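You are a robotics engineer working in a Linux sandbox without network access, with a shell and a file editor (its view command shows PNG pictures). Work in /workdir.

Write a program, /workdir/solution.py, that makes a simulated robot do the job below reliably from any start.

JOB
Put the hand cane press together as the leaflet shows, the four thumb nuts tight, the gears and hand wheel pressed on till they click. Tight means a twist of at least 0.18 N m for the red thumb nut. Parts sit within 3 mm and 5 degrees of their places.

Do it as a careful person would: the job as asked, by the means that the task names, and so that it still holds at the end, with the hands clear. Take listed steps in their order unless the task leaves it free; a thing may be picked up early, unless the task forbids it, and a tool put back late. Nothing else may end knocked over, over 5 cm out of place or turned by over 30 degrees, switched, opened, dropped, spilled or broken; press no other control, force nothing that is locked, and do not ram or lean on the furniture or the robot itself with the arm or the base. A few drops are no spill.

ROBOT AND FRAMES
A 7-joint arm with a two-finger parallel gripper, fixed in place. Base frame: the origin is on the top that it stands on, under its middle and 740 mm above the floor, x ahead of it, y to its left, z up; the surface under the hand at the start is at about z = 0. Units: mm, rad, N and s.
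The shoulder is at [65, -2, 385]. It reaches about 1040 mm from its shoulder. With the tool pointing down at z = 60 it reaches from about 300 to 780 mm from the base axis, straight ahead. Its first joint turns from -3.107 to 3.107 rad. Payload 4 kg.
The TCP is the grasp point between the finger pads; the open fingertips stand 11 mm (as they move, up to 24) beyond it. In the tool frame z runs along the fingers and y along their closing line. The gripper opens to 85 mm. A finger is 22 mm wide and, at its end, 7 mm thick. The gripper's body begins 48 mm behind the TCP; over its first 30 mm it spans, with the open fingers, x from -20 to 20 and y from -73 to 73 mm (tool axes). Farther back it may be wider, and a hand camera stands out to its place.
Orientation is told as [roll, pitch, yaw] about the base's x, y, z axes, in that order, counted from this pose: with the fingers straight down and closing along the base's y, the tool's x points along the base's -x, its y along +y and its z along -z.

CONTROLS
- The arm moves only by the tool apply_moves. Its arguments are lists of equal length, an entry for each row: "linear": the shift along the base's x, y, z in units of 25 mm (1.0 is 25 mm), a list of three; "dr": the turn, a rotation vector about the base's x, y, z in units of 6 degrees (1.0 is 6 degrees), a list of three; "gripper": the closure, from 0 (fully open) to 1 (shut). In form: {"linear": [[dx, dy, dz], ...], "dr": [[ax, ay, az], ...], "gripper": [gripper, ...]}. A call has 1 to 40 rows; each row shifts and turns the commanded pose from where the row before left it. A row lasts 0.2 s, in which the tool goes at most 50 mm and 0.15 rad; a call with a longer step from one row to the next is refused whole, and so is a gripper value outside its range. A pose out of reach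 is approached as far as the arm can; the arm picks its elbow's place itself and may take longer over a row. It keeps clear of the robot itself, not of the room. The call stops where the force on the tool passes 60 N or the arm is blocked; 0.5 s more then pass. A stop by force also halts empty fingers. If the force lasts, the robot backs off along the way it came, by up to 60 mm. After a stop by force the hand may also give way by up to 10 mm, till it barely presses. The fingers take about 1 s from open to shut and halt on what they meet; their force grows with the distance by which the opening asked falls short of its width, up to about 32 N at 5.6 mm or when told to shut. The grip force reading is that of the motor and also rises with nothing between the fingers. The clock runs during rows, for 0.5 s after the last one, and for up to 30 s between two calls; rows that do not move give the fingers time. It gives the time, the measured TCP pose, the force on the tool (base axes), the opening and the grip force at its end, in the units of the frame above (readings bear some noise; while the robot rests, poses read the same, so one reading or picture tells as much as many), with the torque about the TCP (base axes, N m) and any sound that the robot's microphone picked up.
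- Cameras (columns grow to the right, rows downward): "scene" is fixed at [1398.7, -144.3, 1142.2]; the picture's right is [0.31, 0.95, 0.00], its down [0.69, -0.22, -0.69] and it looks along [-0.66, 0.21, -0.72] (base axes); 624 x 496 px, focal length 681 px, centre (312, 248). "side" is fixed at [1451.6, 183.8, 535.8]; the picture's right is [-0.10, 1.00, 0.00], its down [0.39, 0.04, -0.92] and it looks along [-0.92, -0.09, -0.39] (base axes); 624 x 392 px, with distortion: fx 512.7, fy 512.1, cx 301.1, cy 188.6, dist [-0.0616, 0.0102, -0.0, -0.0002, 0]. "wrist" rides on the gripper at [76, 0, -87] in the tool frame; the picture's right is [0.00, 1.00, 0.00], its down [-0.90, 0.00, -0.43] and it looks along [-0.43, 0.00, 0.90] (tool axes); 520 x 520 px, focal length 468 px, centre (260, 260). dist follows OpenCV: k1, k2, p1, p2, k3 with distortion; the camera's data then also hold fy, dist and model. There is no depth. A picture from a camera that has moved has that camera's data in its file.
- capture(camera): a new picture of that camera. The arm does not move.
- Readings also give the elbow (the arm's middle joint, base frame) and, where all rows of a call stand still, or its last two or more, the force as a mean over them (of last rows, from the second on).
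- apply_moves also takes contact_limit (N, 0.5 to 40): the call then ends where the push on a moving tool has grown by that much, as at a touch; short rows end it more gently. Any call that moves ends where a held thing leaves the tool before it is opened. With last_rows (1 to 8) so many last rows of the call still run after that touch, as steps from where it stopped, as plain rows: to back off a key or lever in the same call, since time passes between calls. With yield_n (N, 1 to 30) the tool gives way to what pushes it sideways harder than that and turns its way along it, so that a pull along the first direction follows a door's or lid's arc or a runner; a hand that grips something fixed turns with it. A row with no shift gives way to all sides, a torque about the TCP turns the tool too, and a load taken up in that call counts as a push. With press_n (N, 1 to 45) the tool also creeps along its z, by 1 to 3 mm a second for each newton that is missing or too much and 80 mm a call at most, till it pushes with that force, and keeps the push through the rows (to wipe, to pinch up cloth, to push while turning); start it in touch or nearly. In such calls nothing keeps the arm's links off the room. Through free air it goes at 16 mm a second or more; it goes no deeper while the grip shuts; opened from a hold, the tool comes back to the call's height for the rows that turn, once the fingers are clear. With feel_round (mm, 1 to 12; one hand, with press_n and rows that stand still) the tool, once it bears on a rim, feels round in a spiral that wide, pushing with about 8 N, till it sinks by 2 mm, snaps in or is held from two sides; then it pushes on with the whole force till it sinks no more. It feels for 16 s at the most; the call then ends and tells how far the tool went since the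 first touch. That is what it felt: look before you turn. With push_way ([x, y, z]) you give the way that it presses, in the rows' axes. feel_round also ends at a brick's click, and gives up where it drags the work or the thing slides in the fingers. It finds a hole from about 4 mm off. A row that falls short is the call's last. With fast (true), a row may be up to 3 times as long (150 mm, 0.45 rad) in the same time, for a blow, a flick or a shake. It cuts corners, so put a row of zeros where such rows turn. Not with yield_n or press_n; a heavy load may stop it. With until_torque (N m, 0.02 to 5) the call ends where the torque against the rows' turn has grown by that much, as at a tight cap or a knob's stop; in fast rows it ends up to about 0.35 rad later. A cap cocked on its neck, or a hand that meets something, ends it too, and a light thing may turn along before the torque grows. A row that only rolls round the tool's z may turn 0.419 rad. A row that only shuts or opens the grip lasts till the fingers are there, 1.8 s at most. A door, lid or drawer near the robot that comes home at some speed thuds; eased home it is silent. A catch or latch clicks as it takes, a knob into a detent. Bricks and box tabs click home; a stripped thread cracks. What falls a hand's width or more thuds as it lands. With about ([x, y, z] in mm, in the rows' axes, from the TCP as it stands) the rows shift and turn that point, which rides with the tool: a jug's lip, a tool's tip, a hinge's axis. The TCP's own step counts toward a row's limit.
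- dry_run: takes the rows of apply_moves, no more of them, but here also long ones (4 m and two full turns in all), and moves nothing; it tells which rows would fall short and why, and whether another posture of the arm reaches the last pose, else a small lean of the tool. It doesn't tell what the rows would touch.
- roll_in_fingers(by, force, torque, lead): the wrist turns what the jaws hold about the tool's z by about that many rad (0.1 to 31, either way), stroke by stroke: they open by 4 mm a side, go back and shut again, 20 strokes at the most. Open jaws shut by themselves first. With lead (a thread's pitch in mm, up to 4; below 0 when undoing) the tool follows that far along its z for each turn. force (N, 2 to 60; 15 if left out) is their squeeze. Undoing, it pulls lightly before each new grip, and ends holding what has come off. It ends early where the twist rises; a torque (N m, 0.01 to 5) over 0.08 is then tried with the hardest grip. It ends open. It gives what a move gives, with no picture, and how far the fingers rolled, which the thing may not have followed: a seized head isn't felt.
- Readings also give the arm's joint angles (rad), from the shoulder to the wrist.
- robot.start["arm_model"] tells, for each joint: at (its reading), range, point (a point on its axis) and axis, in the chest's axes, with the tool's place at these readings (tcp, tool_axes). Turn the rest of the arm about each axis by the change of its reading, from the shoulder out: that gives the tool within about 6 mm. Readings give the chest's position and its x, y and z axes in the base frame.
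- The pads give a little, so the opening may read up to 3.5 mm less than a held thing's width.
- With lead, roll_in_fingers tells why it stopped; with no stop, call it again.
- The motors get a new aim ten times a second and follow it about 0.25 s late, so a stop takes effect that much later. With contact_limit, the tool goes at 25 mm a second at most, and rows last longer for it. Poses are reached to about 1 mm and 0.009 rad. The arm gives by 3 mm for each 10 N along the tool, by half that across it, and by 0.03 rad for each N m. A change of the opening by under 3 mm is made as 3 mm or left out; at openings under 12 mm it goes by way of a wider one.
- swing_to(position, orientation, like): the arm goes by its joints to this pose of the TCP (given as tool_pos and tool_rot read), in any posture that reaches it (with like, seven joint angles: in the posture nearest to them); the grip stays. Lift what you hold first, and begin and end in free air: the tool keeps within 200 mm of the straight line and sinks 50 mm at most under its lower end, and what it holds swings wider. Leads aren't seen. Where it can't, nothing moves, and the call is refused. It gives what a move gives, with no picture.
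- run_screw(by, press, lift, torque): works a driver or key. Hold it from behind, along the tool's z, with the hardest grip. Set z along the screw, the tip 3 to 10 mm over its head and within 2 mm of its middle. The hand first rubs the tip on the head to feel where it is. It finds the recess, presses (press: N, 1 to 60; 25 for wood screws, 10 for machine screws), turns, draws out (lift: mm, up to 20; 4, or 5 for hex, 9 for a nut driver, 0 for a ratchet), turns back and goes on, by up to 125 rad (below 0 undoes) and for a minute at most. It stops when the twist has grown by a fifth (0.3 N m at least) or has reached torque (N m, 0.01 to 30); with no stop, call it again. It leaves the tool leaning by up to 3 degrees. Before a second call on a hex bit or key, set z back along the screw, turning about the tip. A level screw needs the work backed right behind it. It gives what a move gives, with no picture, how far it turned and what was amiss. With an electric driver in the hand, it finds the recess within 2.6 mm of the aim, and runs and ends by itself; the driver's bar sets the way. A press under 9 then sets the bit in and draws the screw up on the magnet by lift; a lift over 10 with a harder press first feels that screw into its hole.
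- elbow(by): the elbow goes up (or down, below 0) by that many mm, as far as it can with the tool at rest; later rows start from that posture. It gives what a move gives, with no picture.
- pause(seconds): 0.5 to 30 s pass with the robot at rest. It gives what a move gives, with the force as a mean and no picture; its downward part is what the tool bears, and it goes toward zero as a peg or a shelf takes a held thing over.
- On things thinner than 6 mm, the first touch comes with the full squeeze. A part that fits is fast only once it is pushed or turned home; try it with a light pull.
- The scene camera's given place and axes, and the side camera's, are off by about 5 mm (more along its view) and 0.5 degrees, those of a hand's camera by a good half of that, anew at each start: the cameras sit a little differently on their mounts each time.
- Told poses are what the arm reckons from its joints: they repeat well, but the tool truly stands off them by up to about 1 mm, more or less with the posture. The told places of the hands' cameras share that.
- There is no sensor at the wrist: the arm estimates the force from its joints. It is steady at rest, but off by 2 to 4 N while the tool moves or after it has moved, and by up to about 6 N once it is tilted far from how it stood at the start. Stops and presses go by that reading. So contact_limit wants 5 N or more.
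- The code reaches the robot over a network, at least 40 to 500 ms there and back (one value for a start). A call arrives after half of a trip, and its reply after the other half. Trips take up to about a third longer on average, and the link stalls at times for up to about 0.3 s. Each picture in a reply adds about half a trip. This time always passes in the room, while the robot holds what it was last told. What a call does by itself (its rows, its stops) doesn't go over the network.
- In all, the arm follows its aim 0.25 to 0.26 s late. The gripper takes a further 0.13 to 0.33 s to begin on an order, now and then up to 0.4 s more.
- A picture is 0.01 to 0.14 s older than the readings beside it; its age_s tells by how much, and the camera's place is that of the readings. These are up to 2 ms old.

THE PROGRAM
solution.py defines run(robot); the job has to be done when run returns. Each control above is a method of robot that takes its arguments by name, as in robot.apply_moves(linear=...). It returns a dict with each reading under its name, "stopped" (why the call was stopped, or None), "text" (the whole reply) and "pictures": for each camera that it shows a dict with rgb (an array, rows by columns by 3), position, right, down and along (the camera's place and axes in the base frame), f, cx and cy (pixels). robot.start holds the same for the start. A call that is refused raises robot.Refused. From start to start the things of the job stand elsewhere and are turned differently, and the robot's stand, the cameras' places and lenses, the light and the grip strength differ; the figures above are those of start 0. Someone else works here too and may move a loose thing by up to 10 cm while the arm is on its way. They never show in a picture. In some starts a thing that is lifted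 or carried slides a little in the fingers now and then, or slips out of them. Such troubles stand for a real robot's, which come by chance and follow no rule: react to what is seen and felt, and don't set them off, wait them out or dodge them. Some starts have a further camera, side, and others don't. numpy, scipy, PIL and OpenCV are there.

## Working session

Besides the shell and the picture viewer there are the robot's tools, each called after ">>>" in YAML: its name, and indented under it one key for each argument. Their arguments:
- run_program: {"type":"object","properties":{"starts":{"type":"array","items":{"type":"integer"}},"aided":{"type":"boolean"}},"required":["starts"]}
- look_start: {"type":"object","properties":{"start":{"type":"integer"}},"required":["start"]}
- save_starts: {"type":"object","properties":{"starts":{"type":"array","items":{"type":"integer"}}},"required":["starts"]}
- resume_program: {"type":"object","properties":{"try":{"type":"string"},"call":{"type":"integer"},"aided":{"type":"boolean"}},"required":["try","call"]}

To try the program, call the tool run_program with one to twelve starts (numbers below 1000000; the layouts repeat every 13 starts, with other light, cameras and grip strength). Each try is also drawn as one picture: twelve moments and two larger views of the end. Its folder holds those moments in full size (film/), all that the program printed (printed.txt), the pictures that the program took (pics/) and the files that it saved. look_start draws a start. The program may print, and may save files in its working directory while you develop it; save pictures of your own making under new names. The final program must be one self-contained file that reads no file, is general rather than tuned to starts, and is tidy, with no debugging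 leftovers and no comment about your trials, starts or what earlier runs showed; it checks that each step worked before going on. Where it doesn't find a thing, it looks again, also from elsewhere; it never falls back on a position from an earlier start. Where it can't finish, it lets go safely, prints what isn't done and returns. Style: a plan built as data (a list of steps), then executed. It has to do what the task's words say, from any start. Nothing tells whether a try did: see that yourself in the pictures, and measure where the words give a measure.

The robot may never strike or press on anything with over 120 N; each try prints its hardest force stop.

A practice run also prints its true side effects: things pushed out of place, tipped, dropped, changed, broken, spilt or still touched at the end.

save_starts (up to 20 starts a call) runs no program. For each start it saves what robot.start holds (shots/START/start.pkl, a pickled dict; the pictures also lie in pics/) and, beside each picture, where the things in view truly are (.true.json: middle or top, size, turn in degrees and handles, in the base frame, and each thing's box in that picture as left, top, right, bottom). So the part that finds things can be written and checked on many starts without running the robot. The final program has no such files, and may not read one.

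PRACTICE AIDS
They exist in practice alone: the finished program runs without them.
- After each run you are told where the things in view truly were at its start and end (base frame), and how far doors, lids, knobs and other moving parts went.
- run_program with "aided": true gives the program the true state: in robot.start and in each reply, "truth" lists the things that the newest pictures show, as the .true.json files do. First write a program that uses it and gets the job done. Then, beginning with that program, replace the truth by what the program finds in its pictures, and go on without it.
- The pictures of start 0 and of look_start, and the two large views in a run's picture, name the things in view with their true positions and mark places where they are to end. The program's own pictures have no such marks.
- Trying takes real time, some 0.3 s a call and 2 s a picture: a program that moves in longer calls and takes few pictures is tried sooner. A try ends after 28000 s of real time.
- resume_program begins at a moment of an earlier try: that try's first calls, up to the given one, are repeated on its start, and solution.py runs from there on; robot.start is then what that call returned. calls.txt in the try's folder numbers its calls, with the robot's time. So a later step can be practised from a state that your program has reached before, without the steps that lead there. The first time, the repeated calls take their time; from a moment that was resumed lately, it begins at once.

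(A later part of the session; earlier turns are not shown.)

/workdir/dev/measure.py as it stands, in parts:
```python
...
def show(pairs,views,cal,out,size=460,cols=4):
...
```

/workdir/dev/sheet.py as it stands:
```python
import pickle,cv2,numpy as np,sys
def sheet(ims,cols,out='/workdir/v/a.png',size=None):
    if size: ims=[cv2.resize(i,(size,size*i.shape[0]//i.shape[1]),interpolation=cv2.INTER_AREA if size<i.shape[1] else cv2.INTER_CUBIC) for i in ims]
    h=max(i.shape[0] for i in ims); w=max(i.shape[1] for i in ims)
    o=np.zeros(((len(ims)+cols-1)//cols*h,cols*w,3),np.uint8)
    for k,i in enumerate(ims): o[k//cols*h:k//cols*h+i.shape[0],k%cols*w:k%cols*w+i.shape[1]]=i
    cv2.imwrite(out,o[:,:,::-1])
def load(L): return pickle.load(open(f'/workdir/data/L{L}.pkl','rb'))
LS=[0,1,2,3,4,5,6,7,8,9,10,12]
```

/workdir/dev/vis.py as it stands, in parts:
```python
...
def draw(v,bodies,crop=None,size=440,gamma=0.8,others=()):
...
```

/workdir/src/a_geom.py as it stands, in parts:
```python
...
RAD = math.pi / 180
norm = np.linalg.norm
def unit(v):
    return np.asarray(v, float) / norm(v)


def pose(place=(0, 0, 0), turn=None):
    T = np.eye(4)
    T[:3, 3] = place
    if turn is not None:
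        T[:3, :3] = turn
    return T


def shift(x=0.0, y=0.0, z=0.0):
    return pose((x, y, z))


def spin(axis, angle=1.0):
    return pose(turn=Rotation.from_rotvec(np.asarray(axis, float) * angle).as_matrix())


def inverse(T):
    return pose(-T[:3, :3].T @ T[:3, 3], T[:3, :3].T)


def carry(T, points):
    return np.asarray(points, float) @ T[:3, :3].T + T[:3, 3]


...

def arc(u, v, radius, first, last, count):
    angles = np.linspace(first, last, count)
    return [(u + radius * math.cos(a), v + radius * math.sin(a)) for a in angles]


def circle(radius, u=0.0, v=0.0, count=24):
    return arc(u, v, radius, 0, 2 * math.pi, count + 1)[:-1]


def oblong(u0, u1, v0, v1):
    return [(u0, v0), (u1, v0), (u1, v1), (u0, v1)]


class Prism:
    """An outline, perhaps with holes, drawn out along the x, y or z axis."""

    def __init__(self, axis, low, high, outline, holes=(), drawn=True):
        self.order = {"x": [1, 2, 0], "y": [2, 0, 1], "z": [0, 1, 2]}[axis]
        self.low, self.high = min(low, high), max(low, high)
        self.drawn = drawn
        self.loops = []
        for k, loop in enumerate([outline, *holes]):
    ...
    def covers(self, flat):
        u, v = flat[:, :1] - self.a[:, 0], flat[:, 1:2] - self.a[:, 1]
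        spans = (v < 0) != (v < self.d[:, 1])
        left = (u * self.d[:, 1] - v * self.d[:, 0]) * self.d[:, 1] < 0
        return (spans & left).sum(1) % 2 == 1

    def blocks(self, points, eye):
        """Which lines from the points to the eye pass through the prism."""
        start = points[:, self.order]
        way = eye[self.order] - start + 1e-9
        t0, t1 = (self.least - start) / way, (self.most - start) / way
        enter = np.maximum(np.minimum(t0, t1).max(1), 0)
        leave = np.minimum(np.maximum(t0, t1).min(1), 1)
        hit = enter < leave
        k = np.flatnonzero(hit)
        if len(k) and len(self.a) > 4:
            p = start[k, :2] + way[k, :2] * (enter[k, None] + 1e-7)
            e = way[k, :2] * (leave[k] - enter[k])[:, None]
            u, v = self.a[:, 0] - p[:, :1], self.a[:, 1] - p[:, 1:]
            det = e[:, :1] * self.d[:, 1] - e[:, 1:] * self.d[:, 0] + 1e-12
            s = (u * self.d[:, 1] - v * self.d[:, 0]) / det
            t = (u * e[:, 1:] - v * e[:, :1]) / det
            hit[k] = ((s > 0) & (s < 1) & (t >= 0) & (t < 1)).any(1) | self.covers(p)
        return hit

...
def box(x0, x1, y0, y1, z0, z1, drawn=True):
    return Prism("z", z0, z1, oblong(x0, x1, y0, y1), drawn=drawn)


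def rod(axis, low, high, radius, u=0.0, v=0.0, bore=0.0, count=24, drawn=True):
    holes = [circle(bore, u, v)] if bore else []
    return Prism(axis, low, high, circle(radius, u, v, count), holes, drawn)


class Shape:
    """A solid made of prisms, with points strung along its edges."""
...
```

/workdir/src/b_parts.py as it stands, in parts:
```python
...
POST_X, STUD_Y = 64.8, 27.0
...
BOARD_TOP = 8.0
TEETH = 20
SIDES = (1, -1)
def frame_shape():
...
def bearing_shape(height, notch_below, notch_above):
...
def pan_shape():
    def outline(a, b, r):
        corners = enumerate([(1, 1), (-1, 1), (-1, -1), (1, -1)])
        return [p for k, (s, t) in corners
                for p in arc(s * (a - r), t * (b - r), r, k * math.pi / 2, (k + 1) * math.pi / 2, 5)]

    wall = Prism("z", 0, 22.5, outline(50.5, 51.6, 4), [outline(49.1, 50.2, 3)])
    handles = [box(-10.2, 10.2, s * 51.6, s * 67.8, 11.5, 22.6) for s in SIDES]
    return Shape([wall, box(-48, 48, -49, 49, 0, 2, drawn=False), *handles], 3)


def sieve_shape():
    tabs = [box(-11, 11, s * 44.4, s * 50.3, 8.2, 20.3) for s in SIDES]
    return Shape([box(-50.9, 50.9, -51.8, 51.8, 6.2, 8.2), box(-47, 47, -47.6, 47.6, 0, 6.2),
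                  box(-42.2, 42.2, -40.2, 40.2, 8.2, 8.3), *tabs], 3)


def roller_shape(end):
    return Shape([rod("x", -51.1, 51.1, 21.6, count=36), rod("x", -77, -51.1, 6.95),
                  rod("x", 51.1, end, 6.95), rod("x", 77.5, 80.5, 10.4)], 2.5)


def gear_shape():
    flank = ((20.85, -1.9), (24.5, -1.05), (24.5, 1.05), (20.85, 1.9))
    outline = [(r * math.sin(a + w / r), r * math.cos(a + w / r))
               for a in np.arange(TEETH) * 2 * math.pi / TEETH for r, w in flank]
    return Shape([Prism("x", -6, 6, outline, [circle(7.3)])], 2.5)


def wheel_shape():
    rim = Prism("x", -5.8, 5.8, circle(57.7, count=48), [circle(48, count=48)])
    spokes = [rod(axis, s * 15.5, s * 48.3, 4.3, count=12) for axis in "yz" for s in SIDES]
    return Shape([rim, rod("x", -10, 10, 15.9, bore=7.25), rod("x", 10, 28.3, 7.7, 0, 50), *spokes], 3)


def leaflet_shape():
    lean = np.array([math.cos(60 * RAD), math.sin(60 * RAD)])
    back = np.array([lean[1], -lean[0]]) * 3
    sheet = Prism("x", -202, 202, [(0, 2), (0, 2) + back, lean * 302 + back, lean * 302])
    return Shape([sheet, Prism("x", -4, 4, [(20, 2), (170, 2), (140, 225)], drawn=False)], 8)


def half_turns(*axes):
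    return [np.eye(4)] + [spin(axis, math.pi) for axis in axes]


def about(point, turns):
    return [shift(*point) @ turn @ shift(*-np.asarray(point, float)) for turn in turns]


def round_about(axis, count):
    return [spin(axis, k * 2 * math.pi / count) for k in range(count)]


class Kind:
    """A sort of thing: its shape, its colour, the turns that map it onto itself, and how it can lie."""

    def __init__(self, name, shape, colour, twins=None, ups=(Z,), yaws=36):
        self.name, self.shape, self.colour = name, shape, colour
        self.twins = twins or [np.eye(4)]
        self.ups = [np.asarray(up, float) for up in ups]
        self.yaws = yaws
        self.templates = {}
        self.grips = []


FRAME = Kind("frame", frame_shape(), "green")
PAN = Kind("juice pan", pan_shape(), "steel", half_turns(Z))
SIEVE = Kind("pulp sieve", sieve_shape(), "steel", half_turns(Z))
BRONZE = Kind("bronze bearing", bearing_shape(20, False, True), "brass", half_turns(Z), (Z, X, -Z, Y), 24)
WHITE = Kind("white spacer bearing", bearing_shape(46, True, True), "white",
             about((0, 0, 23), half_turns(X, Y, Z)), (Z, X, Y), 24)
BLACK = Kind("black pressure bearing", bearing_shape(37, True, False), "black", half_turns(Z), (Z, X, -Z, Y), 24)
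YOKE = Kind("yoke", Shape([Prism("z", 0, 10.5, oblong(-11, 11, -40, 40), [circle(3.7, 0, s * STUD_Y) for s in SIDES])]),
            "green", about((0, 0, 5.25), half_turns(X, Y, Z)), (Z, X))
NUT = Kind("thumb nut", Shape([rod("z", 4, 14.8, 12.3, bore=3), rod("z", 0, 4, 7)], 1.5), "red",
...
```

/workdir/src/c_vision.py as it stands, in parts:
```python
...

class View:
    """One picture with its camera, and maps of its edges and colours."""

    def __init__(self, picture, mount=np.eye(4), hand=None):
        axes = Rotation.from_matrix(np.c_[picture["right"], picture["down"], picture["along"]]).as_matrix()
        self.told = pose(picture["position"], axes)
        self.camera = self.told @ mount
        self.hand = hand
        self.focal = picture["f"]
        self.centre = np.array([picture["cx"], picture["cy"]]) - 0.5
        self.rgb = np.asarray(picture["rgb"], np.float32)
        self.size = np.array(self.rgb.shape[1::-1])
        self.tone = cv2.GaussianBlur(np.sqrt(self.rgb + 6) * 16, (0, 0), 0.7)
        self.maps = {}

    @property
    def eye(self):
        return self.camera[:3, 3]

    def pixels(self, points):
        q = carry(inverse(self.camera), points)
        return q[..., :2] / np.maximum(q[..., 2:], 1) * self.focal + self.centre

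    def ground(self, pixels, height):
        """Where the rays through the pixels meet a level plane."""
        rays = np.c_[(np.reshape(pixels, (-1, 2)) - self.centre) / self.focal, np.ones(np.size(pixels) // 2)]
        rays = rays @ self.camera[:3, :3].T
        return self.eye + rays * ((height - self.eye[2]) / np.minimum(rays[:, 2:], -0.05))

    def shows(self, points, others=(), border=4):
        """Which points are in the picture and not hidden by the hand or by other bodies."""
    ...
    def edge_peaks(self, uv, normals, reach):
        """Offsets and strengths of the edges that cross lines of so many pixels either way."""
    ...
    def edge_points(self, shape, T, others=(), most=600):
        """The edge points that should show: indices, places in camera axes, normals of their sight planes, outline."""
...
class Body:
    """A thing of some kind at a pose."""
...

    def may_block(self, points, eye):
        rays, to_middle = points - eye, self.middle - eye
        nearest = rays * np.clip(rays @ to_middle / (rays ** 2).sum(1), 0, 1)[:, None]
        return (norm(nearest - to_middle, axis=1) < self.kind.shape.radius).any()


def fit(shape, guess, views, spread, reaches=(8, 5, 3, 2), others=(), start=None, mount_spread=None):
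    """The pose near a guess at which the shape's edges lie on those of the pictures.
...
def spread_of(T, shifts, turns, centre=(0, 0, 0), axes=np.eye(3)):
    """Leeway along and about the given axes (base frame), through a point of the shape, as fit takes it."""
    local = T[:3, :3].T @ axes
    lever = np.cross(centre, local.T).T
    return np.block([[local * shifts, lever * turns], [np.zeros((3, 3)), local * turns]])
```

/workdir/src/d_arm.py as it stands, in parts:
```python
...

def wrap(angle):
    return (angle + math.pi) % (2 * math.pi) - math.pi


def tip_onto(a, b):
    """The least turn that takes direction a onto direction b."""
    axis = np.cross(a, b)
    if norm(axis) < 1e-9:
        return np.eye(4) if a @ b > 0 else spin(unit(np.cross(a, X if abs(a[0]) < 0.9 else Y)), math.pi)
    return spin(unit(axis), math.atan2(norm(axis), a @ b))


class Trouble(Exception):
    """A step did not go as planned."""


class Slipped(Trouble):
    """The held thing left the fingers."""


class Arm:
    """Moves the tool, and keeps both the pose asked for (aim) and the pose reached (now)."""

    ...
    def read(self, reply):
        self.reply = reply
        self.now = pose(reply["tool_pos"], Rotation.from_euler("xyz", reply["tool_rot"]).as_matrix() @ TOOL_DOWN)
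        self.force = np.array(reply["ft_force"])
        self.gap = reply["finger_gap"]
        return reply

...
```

View /workdir/v/a.png

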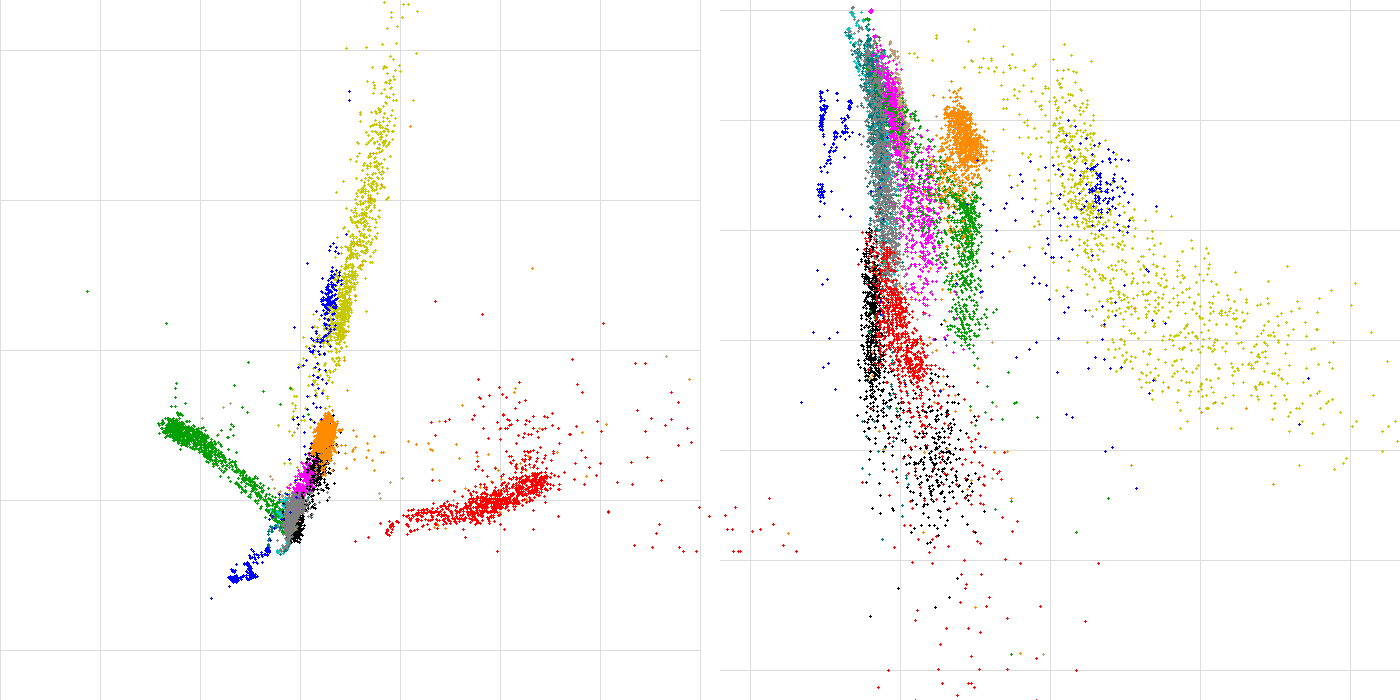

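```bash
cd /workdir && python3 - <<'E'
s=open('src/a_geom.py').read()
s=s.replace('''def arc(u, v,''','''def wrap(angle):
    return (angle + math.pi) % (2 * math.pi) - math.pi


def tip_onto(a, b):
    """The least turn that takes direction a onto direction b."""
    axis = np.cross(a, b)
    if norm(axis) < 1e-9:
        return np.eye(4) if a @ b > 0 else spin(unit(np.cross(a, X if abs(a[0]) < 0.9 else Y)), math.pi)
    return spin(unit(axis), math.atan2(norm(axis), a @ b))


def turned_at(point, turn):
    """A turn about the origin, made about a point instead."""
    return pose(point) @ turn @ pose(-np.asarray(point, float))


def ramp(value, zero, one):
    return np.clip((value - zero) / (one - zero), 0, 1)


def arc(u, v,''')
s=s.replace('''class Prism:''','''def rounded(half_u, half_v, radius):
    corners = enumerate([(1, 1), (-1, 1), (-1, -1), (1, -1)])
    return [p for k, (s, t) in corners
            for p in arc(s * (half_u - radius), t * (half_v - radius), radius, k * math.pi / 2, (k + 1) * math.pi / 2, 5)]


class Prism:''')
s=s.replace('''    def blocks(self, points, eye):
        """Which lines''','''    def contains(self, points):
        p = points[:, self.order]
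        inside = ((p > self.least) & (p < self.most)).all(1)
        inside[inside] = self.covers(p[inside])
        return inside

    def blocks(self, points, eye):
        """Which lines''')
s=s.replace('''    def blocks(self, points, eye):
        hit = np.zeros''','''    @functools.cached_property
    def filling(self):
        """Some points spread through the solid."""
        points = np.random.default_rng(0).uniform(self.corners.min(0), self.corners.max(0), (6000, 3))
        return points[np.any([prism.contains(points) for prism in self.prisms], 0)][:60]

    def blocks(self, points, eye):
        hit = np.zeros''')
open('src/a_geom.py','w').write(s)

s=open('src/d_arm.py').read()
a=s.index('def wrap('); b=s.index('class Trouble')
open('src/d_arm.py','w').write(s[:a]+s[b:])

s=open('src/b_parts.py').read()
a=s.index('    def outline(a, b, r):'); b=s.index('    handles = ')
s=s[:a]+'    wall = Prism("z", 0, 22.5, rounded(50.5, 51.6, 4), [rounded(49.1, 50.2, 3)])\n'+s[b:]
s=s[:s.index('def leaflet_shape')]+'''def leaflet_shape():
    sheet = Prism("x", -219, 219, [(0, 0), (3, 0), (158, 270), (156, 271)])
    return Shape([sheet, box(-219, 219, 3, 194, 0, 1.5, drawn=False)], 8)


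def half_turns(*axes, at=(0, 0, 0)):
    return [np.eye(4)] + [turned_at(at, spin(axis, math.pi)) for axis in axes]


def round_about(axis, count):
    return [spin(axis, k * 2 * math.pi / count) for k in range(count)]


class Kind:
    """A sort of thing: its shape and colour, the turns that map it onto itself, and how it can lie.

    ups are its own directions that may point up, and tilts the slopes it may take on a board's edge.
    """

    def __init__(self, name, shape, colour, twins=None, ups=(Z,), tilts=(), yaws=36):
        self.name, self.shape, self.colour = name, shape, colour
        self.twins = np.array(twins or [np.eye(4)])
        self.ups, self.tilts, self.yaws = ups, [tilt * RAD for tilt in tilts], yaws

    @functools.cached_property
    def rests(self):
        """The ways it can lie on a level top, each told once."""
        rests = []
        for up, turn in itertools.product(self.ups, round_about(Z, self.yaws)):
            rest = turn @ tip_onto(up, Z)
            if all(self.turn_apart(rest, other) > 0.02 for other in rests):
                rests.append(rest)
        return rests

    def turn_apart(self, A, B):
        traces = np.einsum("ij,kij->k", A[:3, :3].T @ B[:3, :3], self.twins[:, :3, :3])
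        return math.acos(min(1.0, (traces.max() - 1) / 2))


BOARD = Kind("board", Shape([box(-130, 130, -160, 160, 0, BOARD_TOP)], 6), "wood", half_turns(Z), yaws=72)
LEAFLET = Kind("leaflet", leaflet_shape(), "print", yaws=90)
TUB = Kind("tub", Shape([Prism("z", 0, 82, rounded(119, 155, 26), [rounded(114, 150, 22)]),
                         box(-60, 60, -90, 90, 0, 110, drawn=False)], 8), "blue", half_turns(Z), yaws=72)
FRAME = Kind("frame", frame_shape(), "green", yaws=60)
PAN = Kind("juice pan", pan_shape(), "steel", half_turns(Z), tilts=(7,))
SIEVE = Kind("pulp sieve", sieve_shape(), "steel", half_turns(Z), tilts=(7,))
BRONZE = Kind("bronze bearing", bearing_shape(20, False, True), "brass", half_turns(Z), (Z, X, Y, -Z), (14, 28), 24)
WHITE = Kind("white spacer bearing", bearing_shape(46, True, True), "white", half_turns(X, Y, Z, at=(0, 0, 23)),
             (Z, X, Y), (12, 24), 24)
BLACK = Kind("black pressure bearing", bearing_shape(37, True, False), "black", half_turns(Z), (Z, X, Y, -Z), (12, 24), 24)
YOKE = Kind("yoke", Shape([Prism("z", 0, 10.5, oblong(-11, 11, -40, 40), [circle(3.7, 0, s * STUD_Y) for s in SIDES])]),
            "green", half_turns(X, Y, Z, at=(0, 0, 5.25)), (Z, X), (11, 25))
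NUT = Kind("thumb nut", Shape([rod("z", 4, 14.8, 12.3, bore=3), rod("z", 0, 4, 7)], 1.5), "red",
           round_about(Z, 72), (Z, -Z, X, unit([1, 0, 1.7])), (17, 34, 50), 12)
GROOVED = Kind("grooved roller", roller_shape(92.4), "steel", round_about(X, 72), yaws=72)
FLUTED = Kind("fluted roller", roller_shape(114.4), "steel", round_about(X, 72), yaws=72)
GEAR_TWINS = [a @ b for a in round_about(X, TEETH) for b in half_turns(Z)]
GEAR_UPS = (Z, carry(spin(X, math.pi / TEETH), Z), X)
BRASS_GEAR = Kind("brass gear", gear_shape(), "brass", GEAR_TWINS, GEAR_UPS, (12,))
BLACK_GEAR = Kind("black gear", gear_shape(), "black", GEAR_TWINS, GEAR_UPS, (12,))
WHEEL = Kind("hand wheel", wheel_shape(), "red", ups=(Z, X), yaws=48)
'''
open('src/b_parts.py','w').write(s)

s=open('src/c_vision.py').read()
s=s.replace('''    def __init__(self, picture, mount=np.eye(4), hand=None):''','''    def __init__(self, picture, mount=np.eye(4), hand=None, white=None):''')
s=s.replace('''        self.maps = {}
''','''        self.white = self.usual_white() if white is None else white
        self.maps = {}

    def usual_white(self):
        """A first guess at the table's colour: that of the bright and plain pixels within the arm's reach."""
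        uv = np.mgrid[0:self.size[0]:4, 0:self.size[1]:4].reshape(2, -1).T
        near = uv[norm(self.ground(uv, 0)[:, :2], axis=1) < 900]
        colours = self.rgb[near[:, 1], near[:, 0]] if len(near) > 100 else self.rgb.reshape(-1, 3)
        bright = colours[colours[:, 2] >= np.percentile(colours[:, 2], 70)]
        return np.median(bright, 0)

    def kept(self, key, make):
        if key not in self.maps:
            self.maps[key] = make()
        return self.maps[key]

    def tint(self, colour):
        """How much each pixel is of a colour, from 0 to 1."""
        def make():
            r, g, b = np.log((cv2.GaussianBlur(self.rgb, (0, 0), 0.8) + 8) / (self.white + 8)).transpose(2, 0, 1)
            return np.float32(TINTS[colour](r - g, g - b, g, self.busy()))
        return self.kept(colour, make)

    def slopes(self):
        """The strength of the edges across each of eight directions."""
        def make():
            du, dv = (cv2.Sobel(self.tone, -1, *way, scale=0.125) for way in ((1, 0), (0, 1)))
            uu, uv, vv = (du * du).sum(2), (du * dv).sum(2), (dv * dv).sum(2)
            strength, way = np.sqrt(uu + vv), np.arctan2(2 * uv, uu - vv)
            strength = ramp(strength / (strength + 8), 0.2, 0.8)
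            return np.float32([strength * np.maximum(np.cos(way - k * math.pi / 4), 0) ** 1.5 for k in range(8)])
        return self.kept("slopes", make)

    def busy(self):
        """How near each pixel is to edges, from 0 to 1."""
        return self.kept("busy", lambda: ramp(cv2.GaussianBlur(self.slopes().max(0), (0, 0), 5), 0.02, 0.12))

    def grain(self, slack):
        """The edge maps, spread by so many pixels, with less worth where edges run every way."""
        def make():
            disc = cv2.getStructuringElement(cv2.MORPH_ELLIPSE, (2 * slack + 1,) * 2)
            maps = np.array([cv2.GaussianBlur(cv2.dilate(m, disc), (0, 0), 0.6 * slack) for m in self.slopes()])
            return maps - 0.5 * maps.mean(0)
        return self.kept(slack, make)

    def cells(self, points):
        """Rows and columns at which points show."""
        uv = np.clip(np.rint(self.pixels(points)), 0, self.size - 1).astype(np.intp)
        return uv[..., 1], uv[..., 0]
''')
s=s.replace('''class View:''','''# How much a pixel is of each colour, from log(red / green), log(green / blue) and
# log(brightness), all taken against the table's colour, and from the edges around it.
TINTS = {
    "red": lambda rg, gb, light, busy: ramp(rg - 0.3 * np.maximum(gb, 0), 0.25, 0.5),
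    "green": lambda rg, gb, light, busy: ramp(rg, -0.15, -0.3) * ramp(gb, -0.14, -0.04),
    "blue": lambda rg, gb, light, busy: ramp(rg, -0.08, -0.18) * ramp(gb, -0.1, -0.18),
    "brass": lambda rg, gb, light, busy: ramp(gb, 0.33, 0.5) * ramp(rg, -0.05, 0.05) * ramp(rg - 0.3 * gb, 0.4, 0.25),
    "wood": lambda rg, gb, light, busy: (ramp(gb, 0.07, 0.15) * ramp(gb, 0.5, 0.36) * ramp(rg, 0.0, 0.06)
                                         * ramp(rg, 0.35, 0.25) * ramp(light, -0.9, -0.6)),
    "black": lambda rg, gb, light, busy: ramp(light, -0.4, -0.8) * ramp(abs(rg), 0.25, 0.15) * ramp(gb, 0.3, 0.18),
    "white": lambda rg, gb, light, busy: (ramp(light, -1.0, -0.65) * ramp(gb, 0.17, 0.09) * ramp(abs(rg), 0.14, 0.08)
                                          * (0.3 + 0.7 * busy)),
    "steel": lambda rg, gb, light, busy: (ramp(gb, 0.12, 0.04) * ramp(gb, -0.24, -0.16) * ramp(abs(rg), 0.2, 0.12)
                                          * (0.2 + 0.4 * busy + 0.4 * ramp(rg + gb, -0.03, -0.09))),
    "print": lambda rg, gb, light, busy: busy * ramp(gb, 0.2, 0.1) * ramp(light, -1.2, -0.6),
}


class View:''')
s+='''

def rate(kind, T, views, others=()):
    """How well the pictures bear out a thing at a pose: about 1 if it is there, under 0.5 if not."""
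    shape = kind.shape
    total, weight = 0.0, 0.0
    for view in views:
        k, q, planes, outline = view.edge_points(shape, T, others)
        filling = carry(T, shape.filling)
        filling = filling[view.shows(filling, others)]
        if len(k) < 12 or len(filling) < 5 or not outline.any():
            continue
        places, strengths = view.edge_peaks(q[:, :2] / q[:, 2:] * view.focal + view.centre, planes[:, :2], 3)
        slack = max(0.9, 0.45 * view.focal / q[:, 2].mean())
        edges = np.average((ramp(strengths, 0.1, 0.5) * np.exp(-0.5 * (places / slack) ** 2)).max(1), weights=1 + outline)
        k = k[outline]
        around = carry(T, shape.points[k] + shape.faces[k].sum(1) * (2 + shape.radius / 20))
        tint = view.tint(kind.colour)
        colour = tint[view.cells(filling)].mean() - 0.5 * tint[view.cells(around)].mean()
        share = len(filling) / len(shape.filling)
        total += share * (0.85 * edges + 0.4 * colour)
        weight += share
    return total / max(weight, 0.3)


def floor_height(points, boards):
    """The height of the table or board under each point."""
    height = np.zeros(np.shape(points)[:-1])
    for board in boards:
        local = carry(inverse(board.T), points)
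        height[(abs(local[..., :2]) < board.kind.shape.corners.max(0)[:2]).all(-1)] = BOARD_TOP
    return height


def dropped(shape, T, boards):
    """The pose, raised or lowered till the shape touches the table or a board."""
    points = carry(T, shape.points)
    return shift(z=(floor_height(points, boards) - points[:, 2]).max()) @ T


def downhill(place, radius, boards):
    """The level directions in which a thing at a place could lean off a board's edge."""
    ways = []
    for board in boards:
        local = carry(inverse(board.T), place)[:2]
        beyond = abs(local) - board.kind.shape.corners.max(0)[:2]
        if beyond.max() < radius:
            ways += [board.T[:3, k] * np.sign(local[k]) for k in (0, 1) if beyond[k] > -8]
    return ways + [unit(sum(ways))] if len(ways) == 2 else ways


def seeds(kind, views, centre, span, others):
    """Places around a centre where the pictures show the kind's colour, the likeliest first."""
    step = max(3.0, kind.shape.radius / 12)
    line = np.arange(-span, span + 1, step)
    grid = np.stack(np.meshgrid(line + centre[0], line + centre[1], [kind.shape.corners[:, 2].ptp_() / 2 + 5]), -1).reshape(-1, 3)
    heat, weight = np.zeros(len(grid)), np.full(len(grid), 0.05)
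    for view in views:
        seen = view.shows(grid)
        tint = view.tint(kind.colour)[view.cells(grid)] * seen
        lit = np.flatnonzero(tint > 0.05)
        if len(lit):
            taken = lit[~view.shows(view.ground(view.pixels(grid[lit]), 0), others)]
            tint[taken], seen[taken] = 0, False
        heat += tint
        weight += 0.15 + 0.85 * seen
    heat = cv2.GaussianBlur((heat / weight).reshape(len(line), -1), (0, 0), 0.3 * kind.shape.radius / step)
    width = 2 * round(0.4 * kind.shape.radius / step) + 1
    peaks = np.flatnonzero((heat == cv2.dilate(heat, np.ones((width, width)))) & (heat > 0.1))
    return grid[peaks[np.argsort(-heat.ravel()[peaks])]]


def scan(kind, views, seed, others, boards, keep=5):
    """The few ways of lying near a seed that match the pictures best."""
    shape = kind.shape
    step = max(2.0, shape.radius / 16)
    line = np.arange(-7, 8) * step
    moves = np.stack(np.meshgrid(line, line, [0]), -1).reshape(-1, 1, 3)
    views = [view for view in views if view.shows(seed[None], border=-30)[0]]
    leans = [spin(np.cross(Z, way), tilt) for way in downhill(seed, shape.radius, boards) for tilt in kind.tilts]
    turns = kind.rests + [lean @ rest for lean in leans for rest in kind.rests if kind is not NUT or rest[2, 2] > 0.99]
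    near = [[body for body in others if body.may_block(seed[None], view.eye, shape.radius)] for view in views]
    guesses = []
    for turn in turns:
        T = dropped(shape, pose(seed) @ turn @ pose(-shape.middle), boards)
        score = np.zeros(len(moves))
        for view, blockers in zip(views, near):
            k, q, planes, outline = view.edge_points(shape, T, blockers, most=70)
            if len(k) > 10:
                way = np.rint(np.arctan2(planes[:, 1], planes[:, 0]) * 8 / math.pi).astype(int) % 8
                grain = view.grain(max(1, round(0.7 * step * view.focal / norm(seed - view.eye))))
                score += grain[(way, *view.cells(carry(T, shape.points[k]) + moves))].mean(1)
                score += 0.4 * view.tint(kind.colour)[view.cells(carry(T, shape.filling[:30]) + moves)].mean(1)
        guesses.append((score.max(), pose(moves[score.argmax(), 0]) @ T))
    return [T for _, T in sorted(guesses, key=lambda guess: -guess[0])[:keep]]


def refine(kind, guess, views, others, boards):
    """A body fitted to the pictures from a rough guess; it lies level unless it is on a board's edge."""
    shape = kind.shape
    on_edge = kind.tilts and downhill(carry(guess, shape.middle), shape.radius, boards)
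    tilt = 0.15 if on_edge else 0.3 / shape.radius
    spread = spread_of(guess, [shape.radius / 4, shape.radius / 4, 3 if on_edge else 2], [tilt, tilt, 0.2], shape.middle)
    T = fit(shape, guess, views, spread, (6, 4, 3, 2), others)
    return Body(kind, T, rate(kind, T, views, others))


def search(kind, views, centre, span, others=(), boards=(), count=1, tries=3):
    """Up to so many things of a kind that the pictures show around a centre, the surest first."""
    found = []
    for seed in seeds(kind, views, centre, span, others)[:count + tries]:
        found += [refine(kind, guess, views, others, boards) for guess in scan(kind, views, seed, others, boards)]
    best = []
    for body in sorted(found, key=lambda body: -body.rating):
        if all(norm((body.middle - other.middle)[:2]) > 0.6 * kind.shape.radius for other in best):
            best.append(body)
    return best[:count]
'''
s=s.replace("kind.shape.corners[:, 2].ptp_() / 2 + 5","np.ptp(kind.shape.corners[:, 2]) / 2 + 5")
s=s.replace('''    def may_block(self, points, eye):''','''    def may_block(self, points, eye, margin=0.0):''').replace("< self.kind.shape.radius).any()","< self.kind.shape.radius + margin).any()")
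open('src/c_vision.py','w').write(s)
E
cat > dev/t_scene.py <<'E'
import sys; sys.path.insert(0,'/workdir/dev')
from vis import *
ims=[]
for L in LS:
    d=load(L) if len(sys.argv)<2 else dict(start=pickle.load(open(f'/workdir/shots/{L}/start.pkl','rb')))
    v=View(d['start']['pictures']['scene']); t=time.time(); bs=[]; r=[]
    for k,n in((FRAME,1),(BOARD,2),(LEAFLET,1),(TUB,1)):
        f=search(k,[v],(300,0),1000,[b for b in bs if b.kind is not BOARD],count=n+1); bs+=f[:n]; r.append([round(float(b.rating),2) for b in f])
    print(L,v.white,r,round(time.time()-t,1)); ims.append(draw(v,bs,size=480))
sheet(ims,4)
E
python3 dev/t_scene.py
```

```text
Traceback (most recent call last):
  File "/workdir/dev/t_scene.py", line 8, in <module>
    f=search(k,[v],(300,0),1000,[b for b in bs if b.kind is not BOARD],count=n+1); bs+=f[:n]; r.append([round(float(b.rating),2) for b in f])
  File "/workdir/src/c_vision.py", line 309, in search
    found += [refine(kind, guess, views, others, boards) for guess in scan(kind, views, seed, others, boards)]
                                                                      ~~~~^^^^^^^^^^^^^^^^^^^^^^^^^^^^^^^^^^^
  File "/workdir/src/c_vision.py", line 278, in scan
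    turns = kind.rests + [lean @ rest for lean in leans for rest in kind.rests if kind is not NUT or rest[2, 2] > 0.99]
            ^^^^^^^^^^
  File "/workdir/src/b_parts.py", line 96, in rests
    if all(self.turn_apart(rest, other) > 0.02 for other in rests):
       ~~~^^^^^^^^^^^^^^^^^^^^^^^^^^^^^^^^^^^^^^^^^^^^^^^^^^^^^^^^
  File "/workdir/src/b_parts.py", line 96, in <genexpr>
    if all(self.turn_apart(rest, other) > 0.02 for other in rests):
           ~~~~~~~~~~~~~~~^^^^^^^^^^^^^
  File "/workdir/src/b_parts.py", line 102, in turn_apart
    return math.acos(min(1.0, (traces.max() - 1) / 2))
           ~~~~~~~~~^^^^^^^^^^^^^^^^^^^^^^^^^^^^^^^^^^
ValueError: math domain error
```

View /workdir/v/a.png

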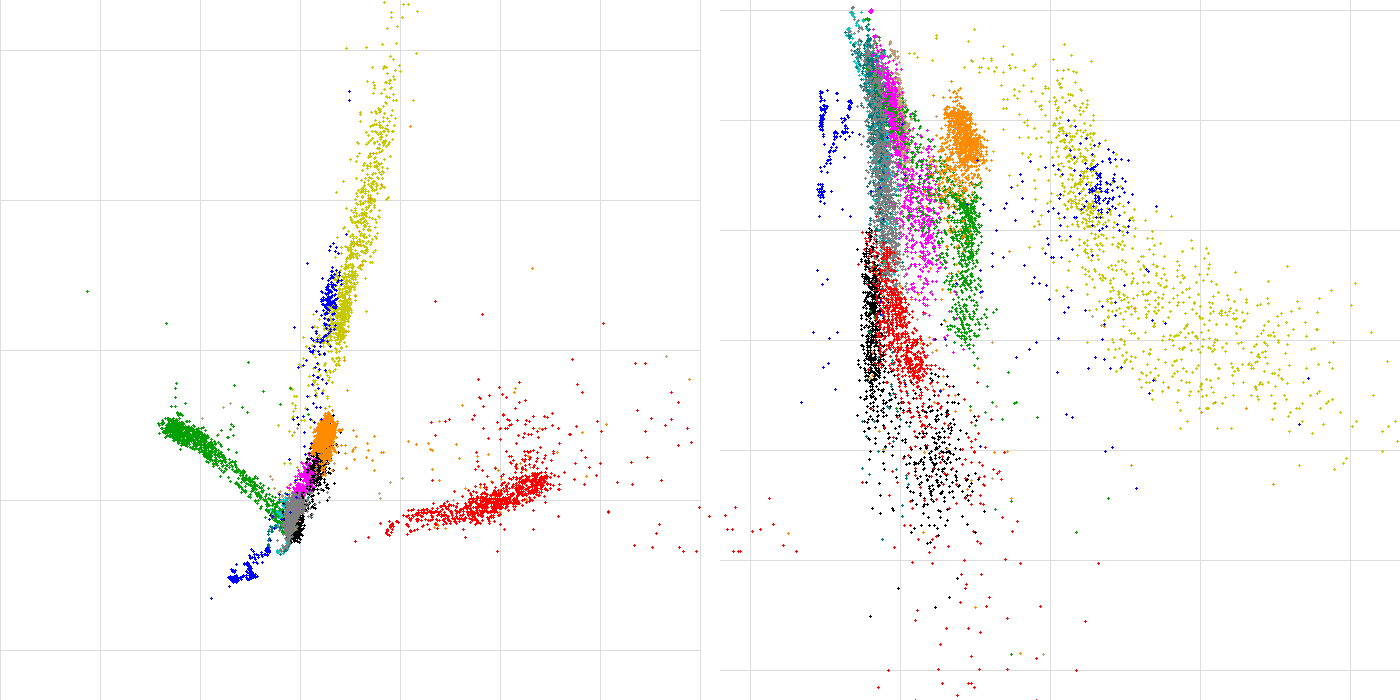

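```bash
cd /workdir && sed -i 's|return math.acos(min(1.0, (traces.max() - 1) / 2))|return math.acos(np.clip((traces.max() - 1) / 2, -1, 1))|' src/b_parts.py && python3 dev/t_scene.py
```

```text
0 [221. 206. 183.] [[1.06, 0.31], [0.9, 0.86, 0.54], [0.85, 0.79], [0.72]] 2.0
1 [230. 219. 203.] [[0.97, 0.5], [0.9, 0.86], [0.76, 0.75], [0.67, 0.55]] 1.9
2 [207. 192. 177.] [[0.97, 0.41], [0.96, 0.88, 0.57], [0.74, 0.73], [0.46]] 1.5
3 [196. 183. 160.] [[1.01, 0.49], [0.94, 0.88], [0.81, 0.74], [0.83, 0.64]] 1.9
4 [204. 191. 177.] [[0.99, 0.72], [0.86, 0.78], [0.87, 0.85], [0.73, 0.63]] 1.4
5 [186. 171. 144.] [[1.0, 0.53], [0.94, 0.92], [0.79, 0.78], [0.58, 0.52]] 1.7
6 [229. 228. 216.] [[0.97, 0.44], [0.85, 0.65, 0.28], [0.82, 0.78], [0.69, 0.6]] 1.7
7 [200. 191. 182.] [[0.79, 0.63], [0.95, 0.87], [0.99, 0.97], [0.84, 0.59]] 2.0
8 [203. 201. 188.] [[1.0, 0.56], [0.99, 0.91], [0.85, 0.85], [0.63, 0.56]] 1.6
9 [217. 207. 193.] [[1.06, 0.47], [0.89, 0.81, 0.53], [0.85, 0.85], [0.47, 0.33]] 2.2
10 [222. 217. 206.] [[1.08, 0.32], [0.96, 0.9, 0.47], [0.85, 0.81], [0.5]] 1.8
12 [210. 208. 195.] [[0.84, 0.6], [0.83, 0.69], [0.89, 0.75], [0.67, 0.62]] 2.1
```

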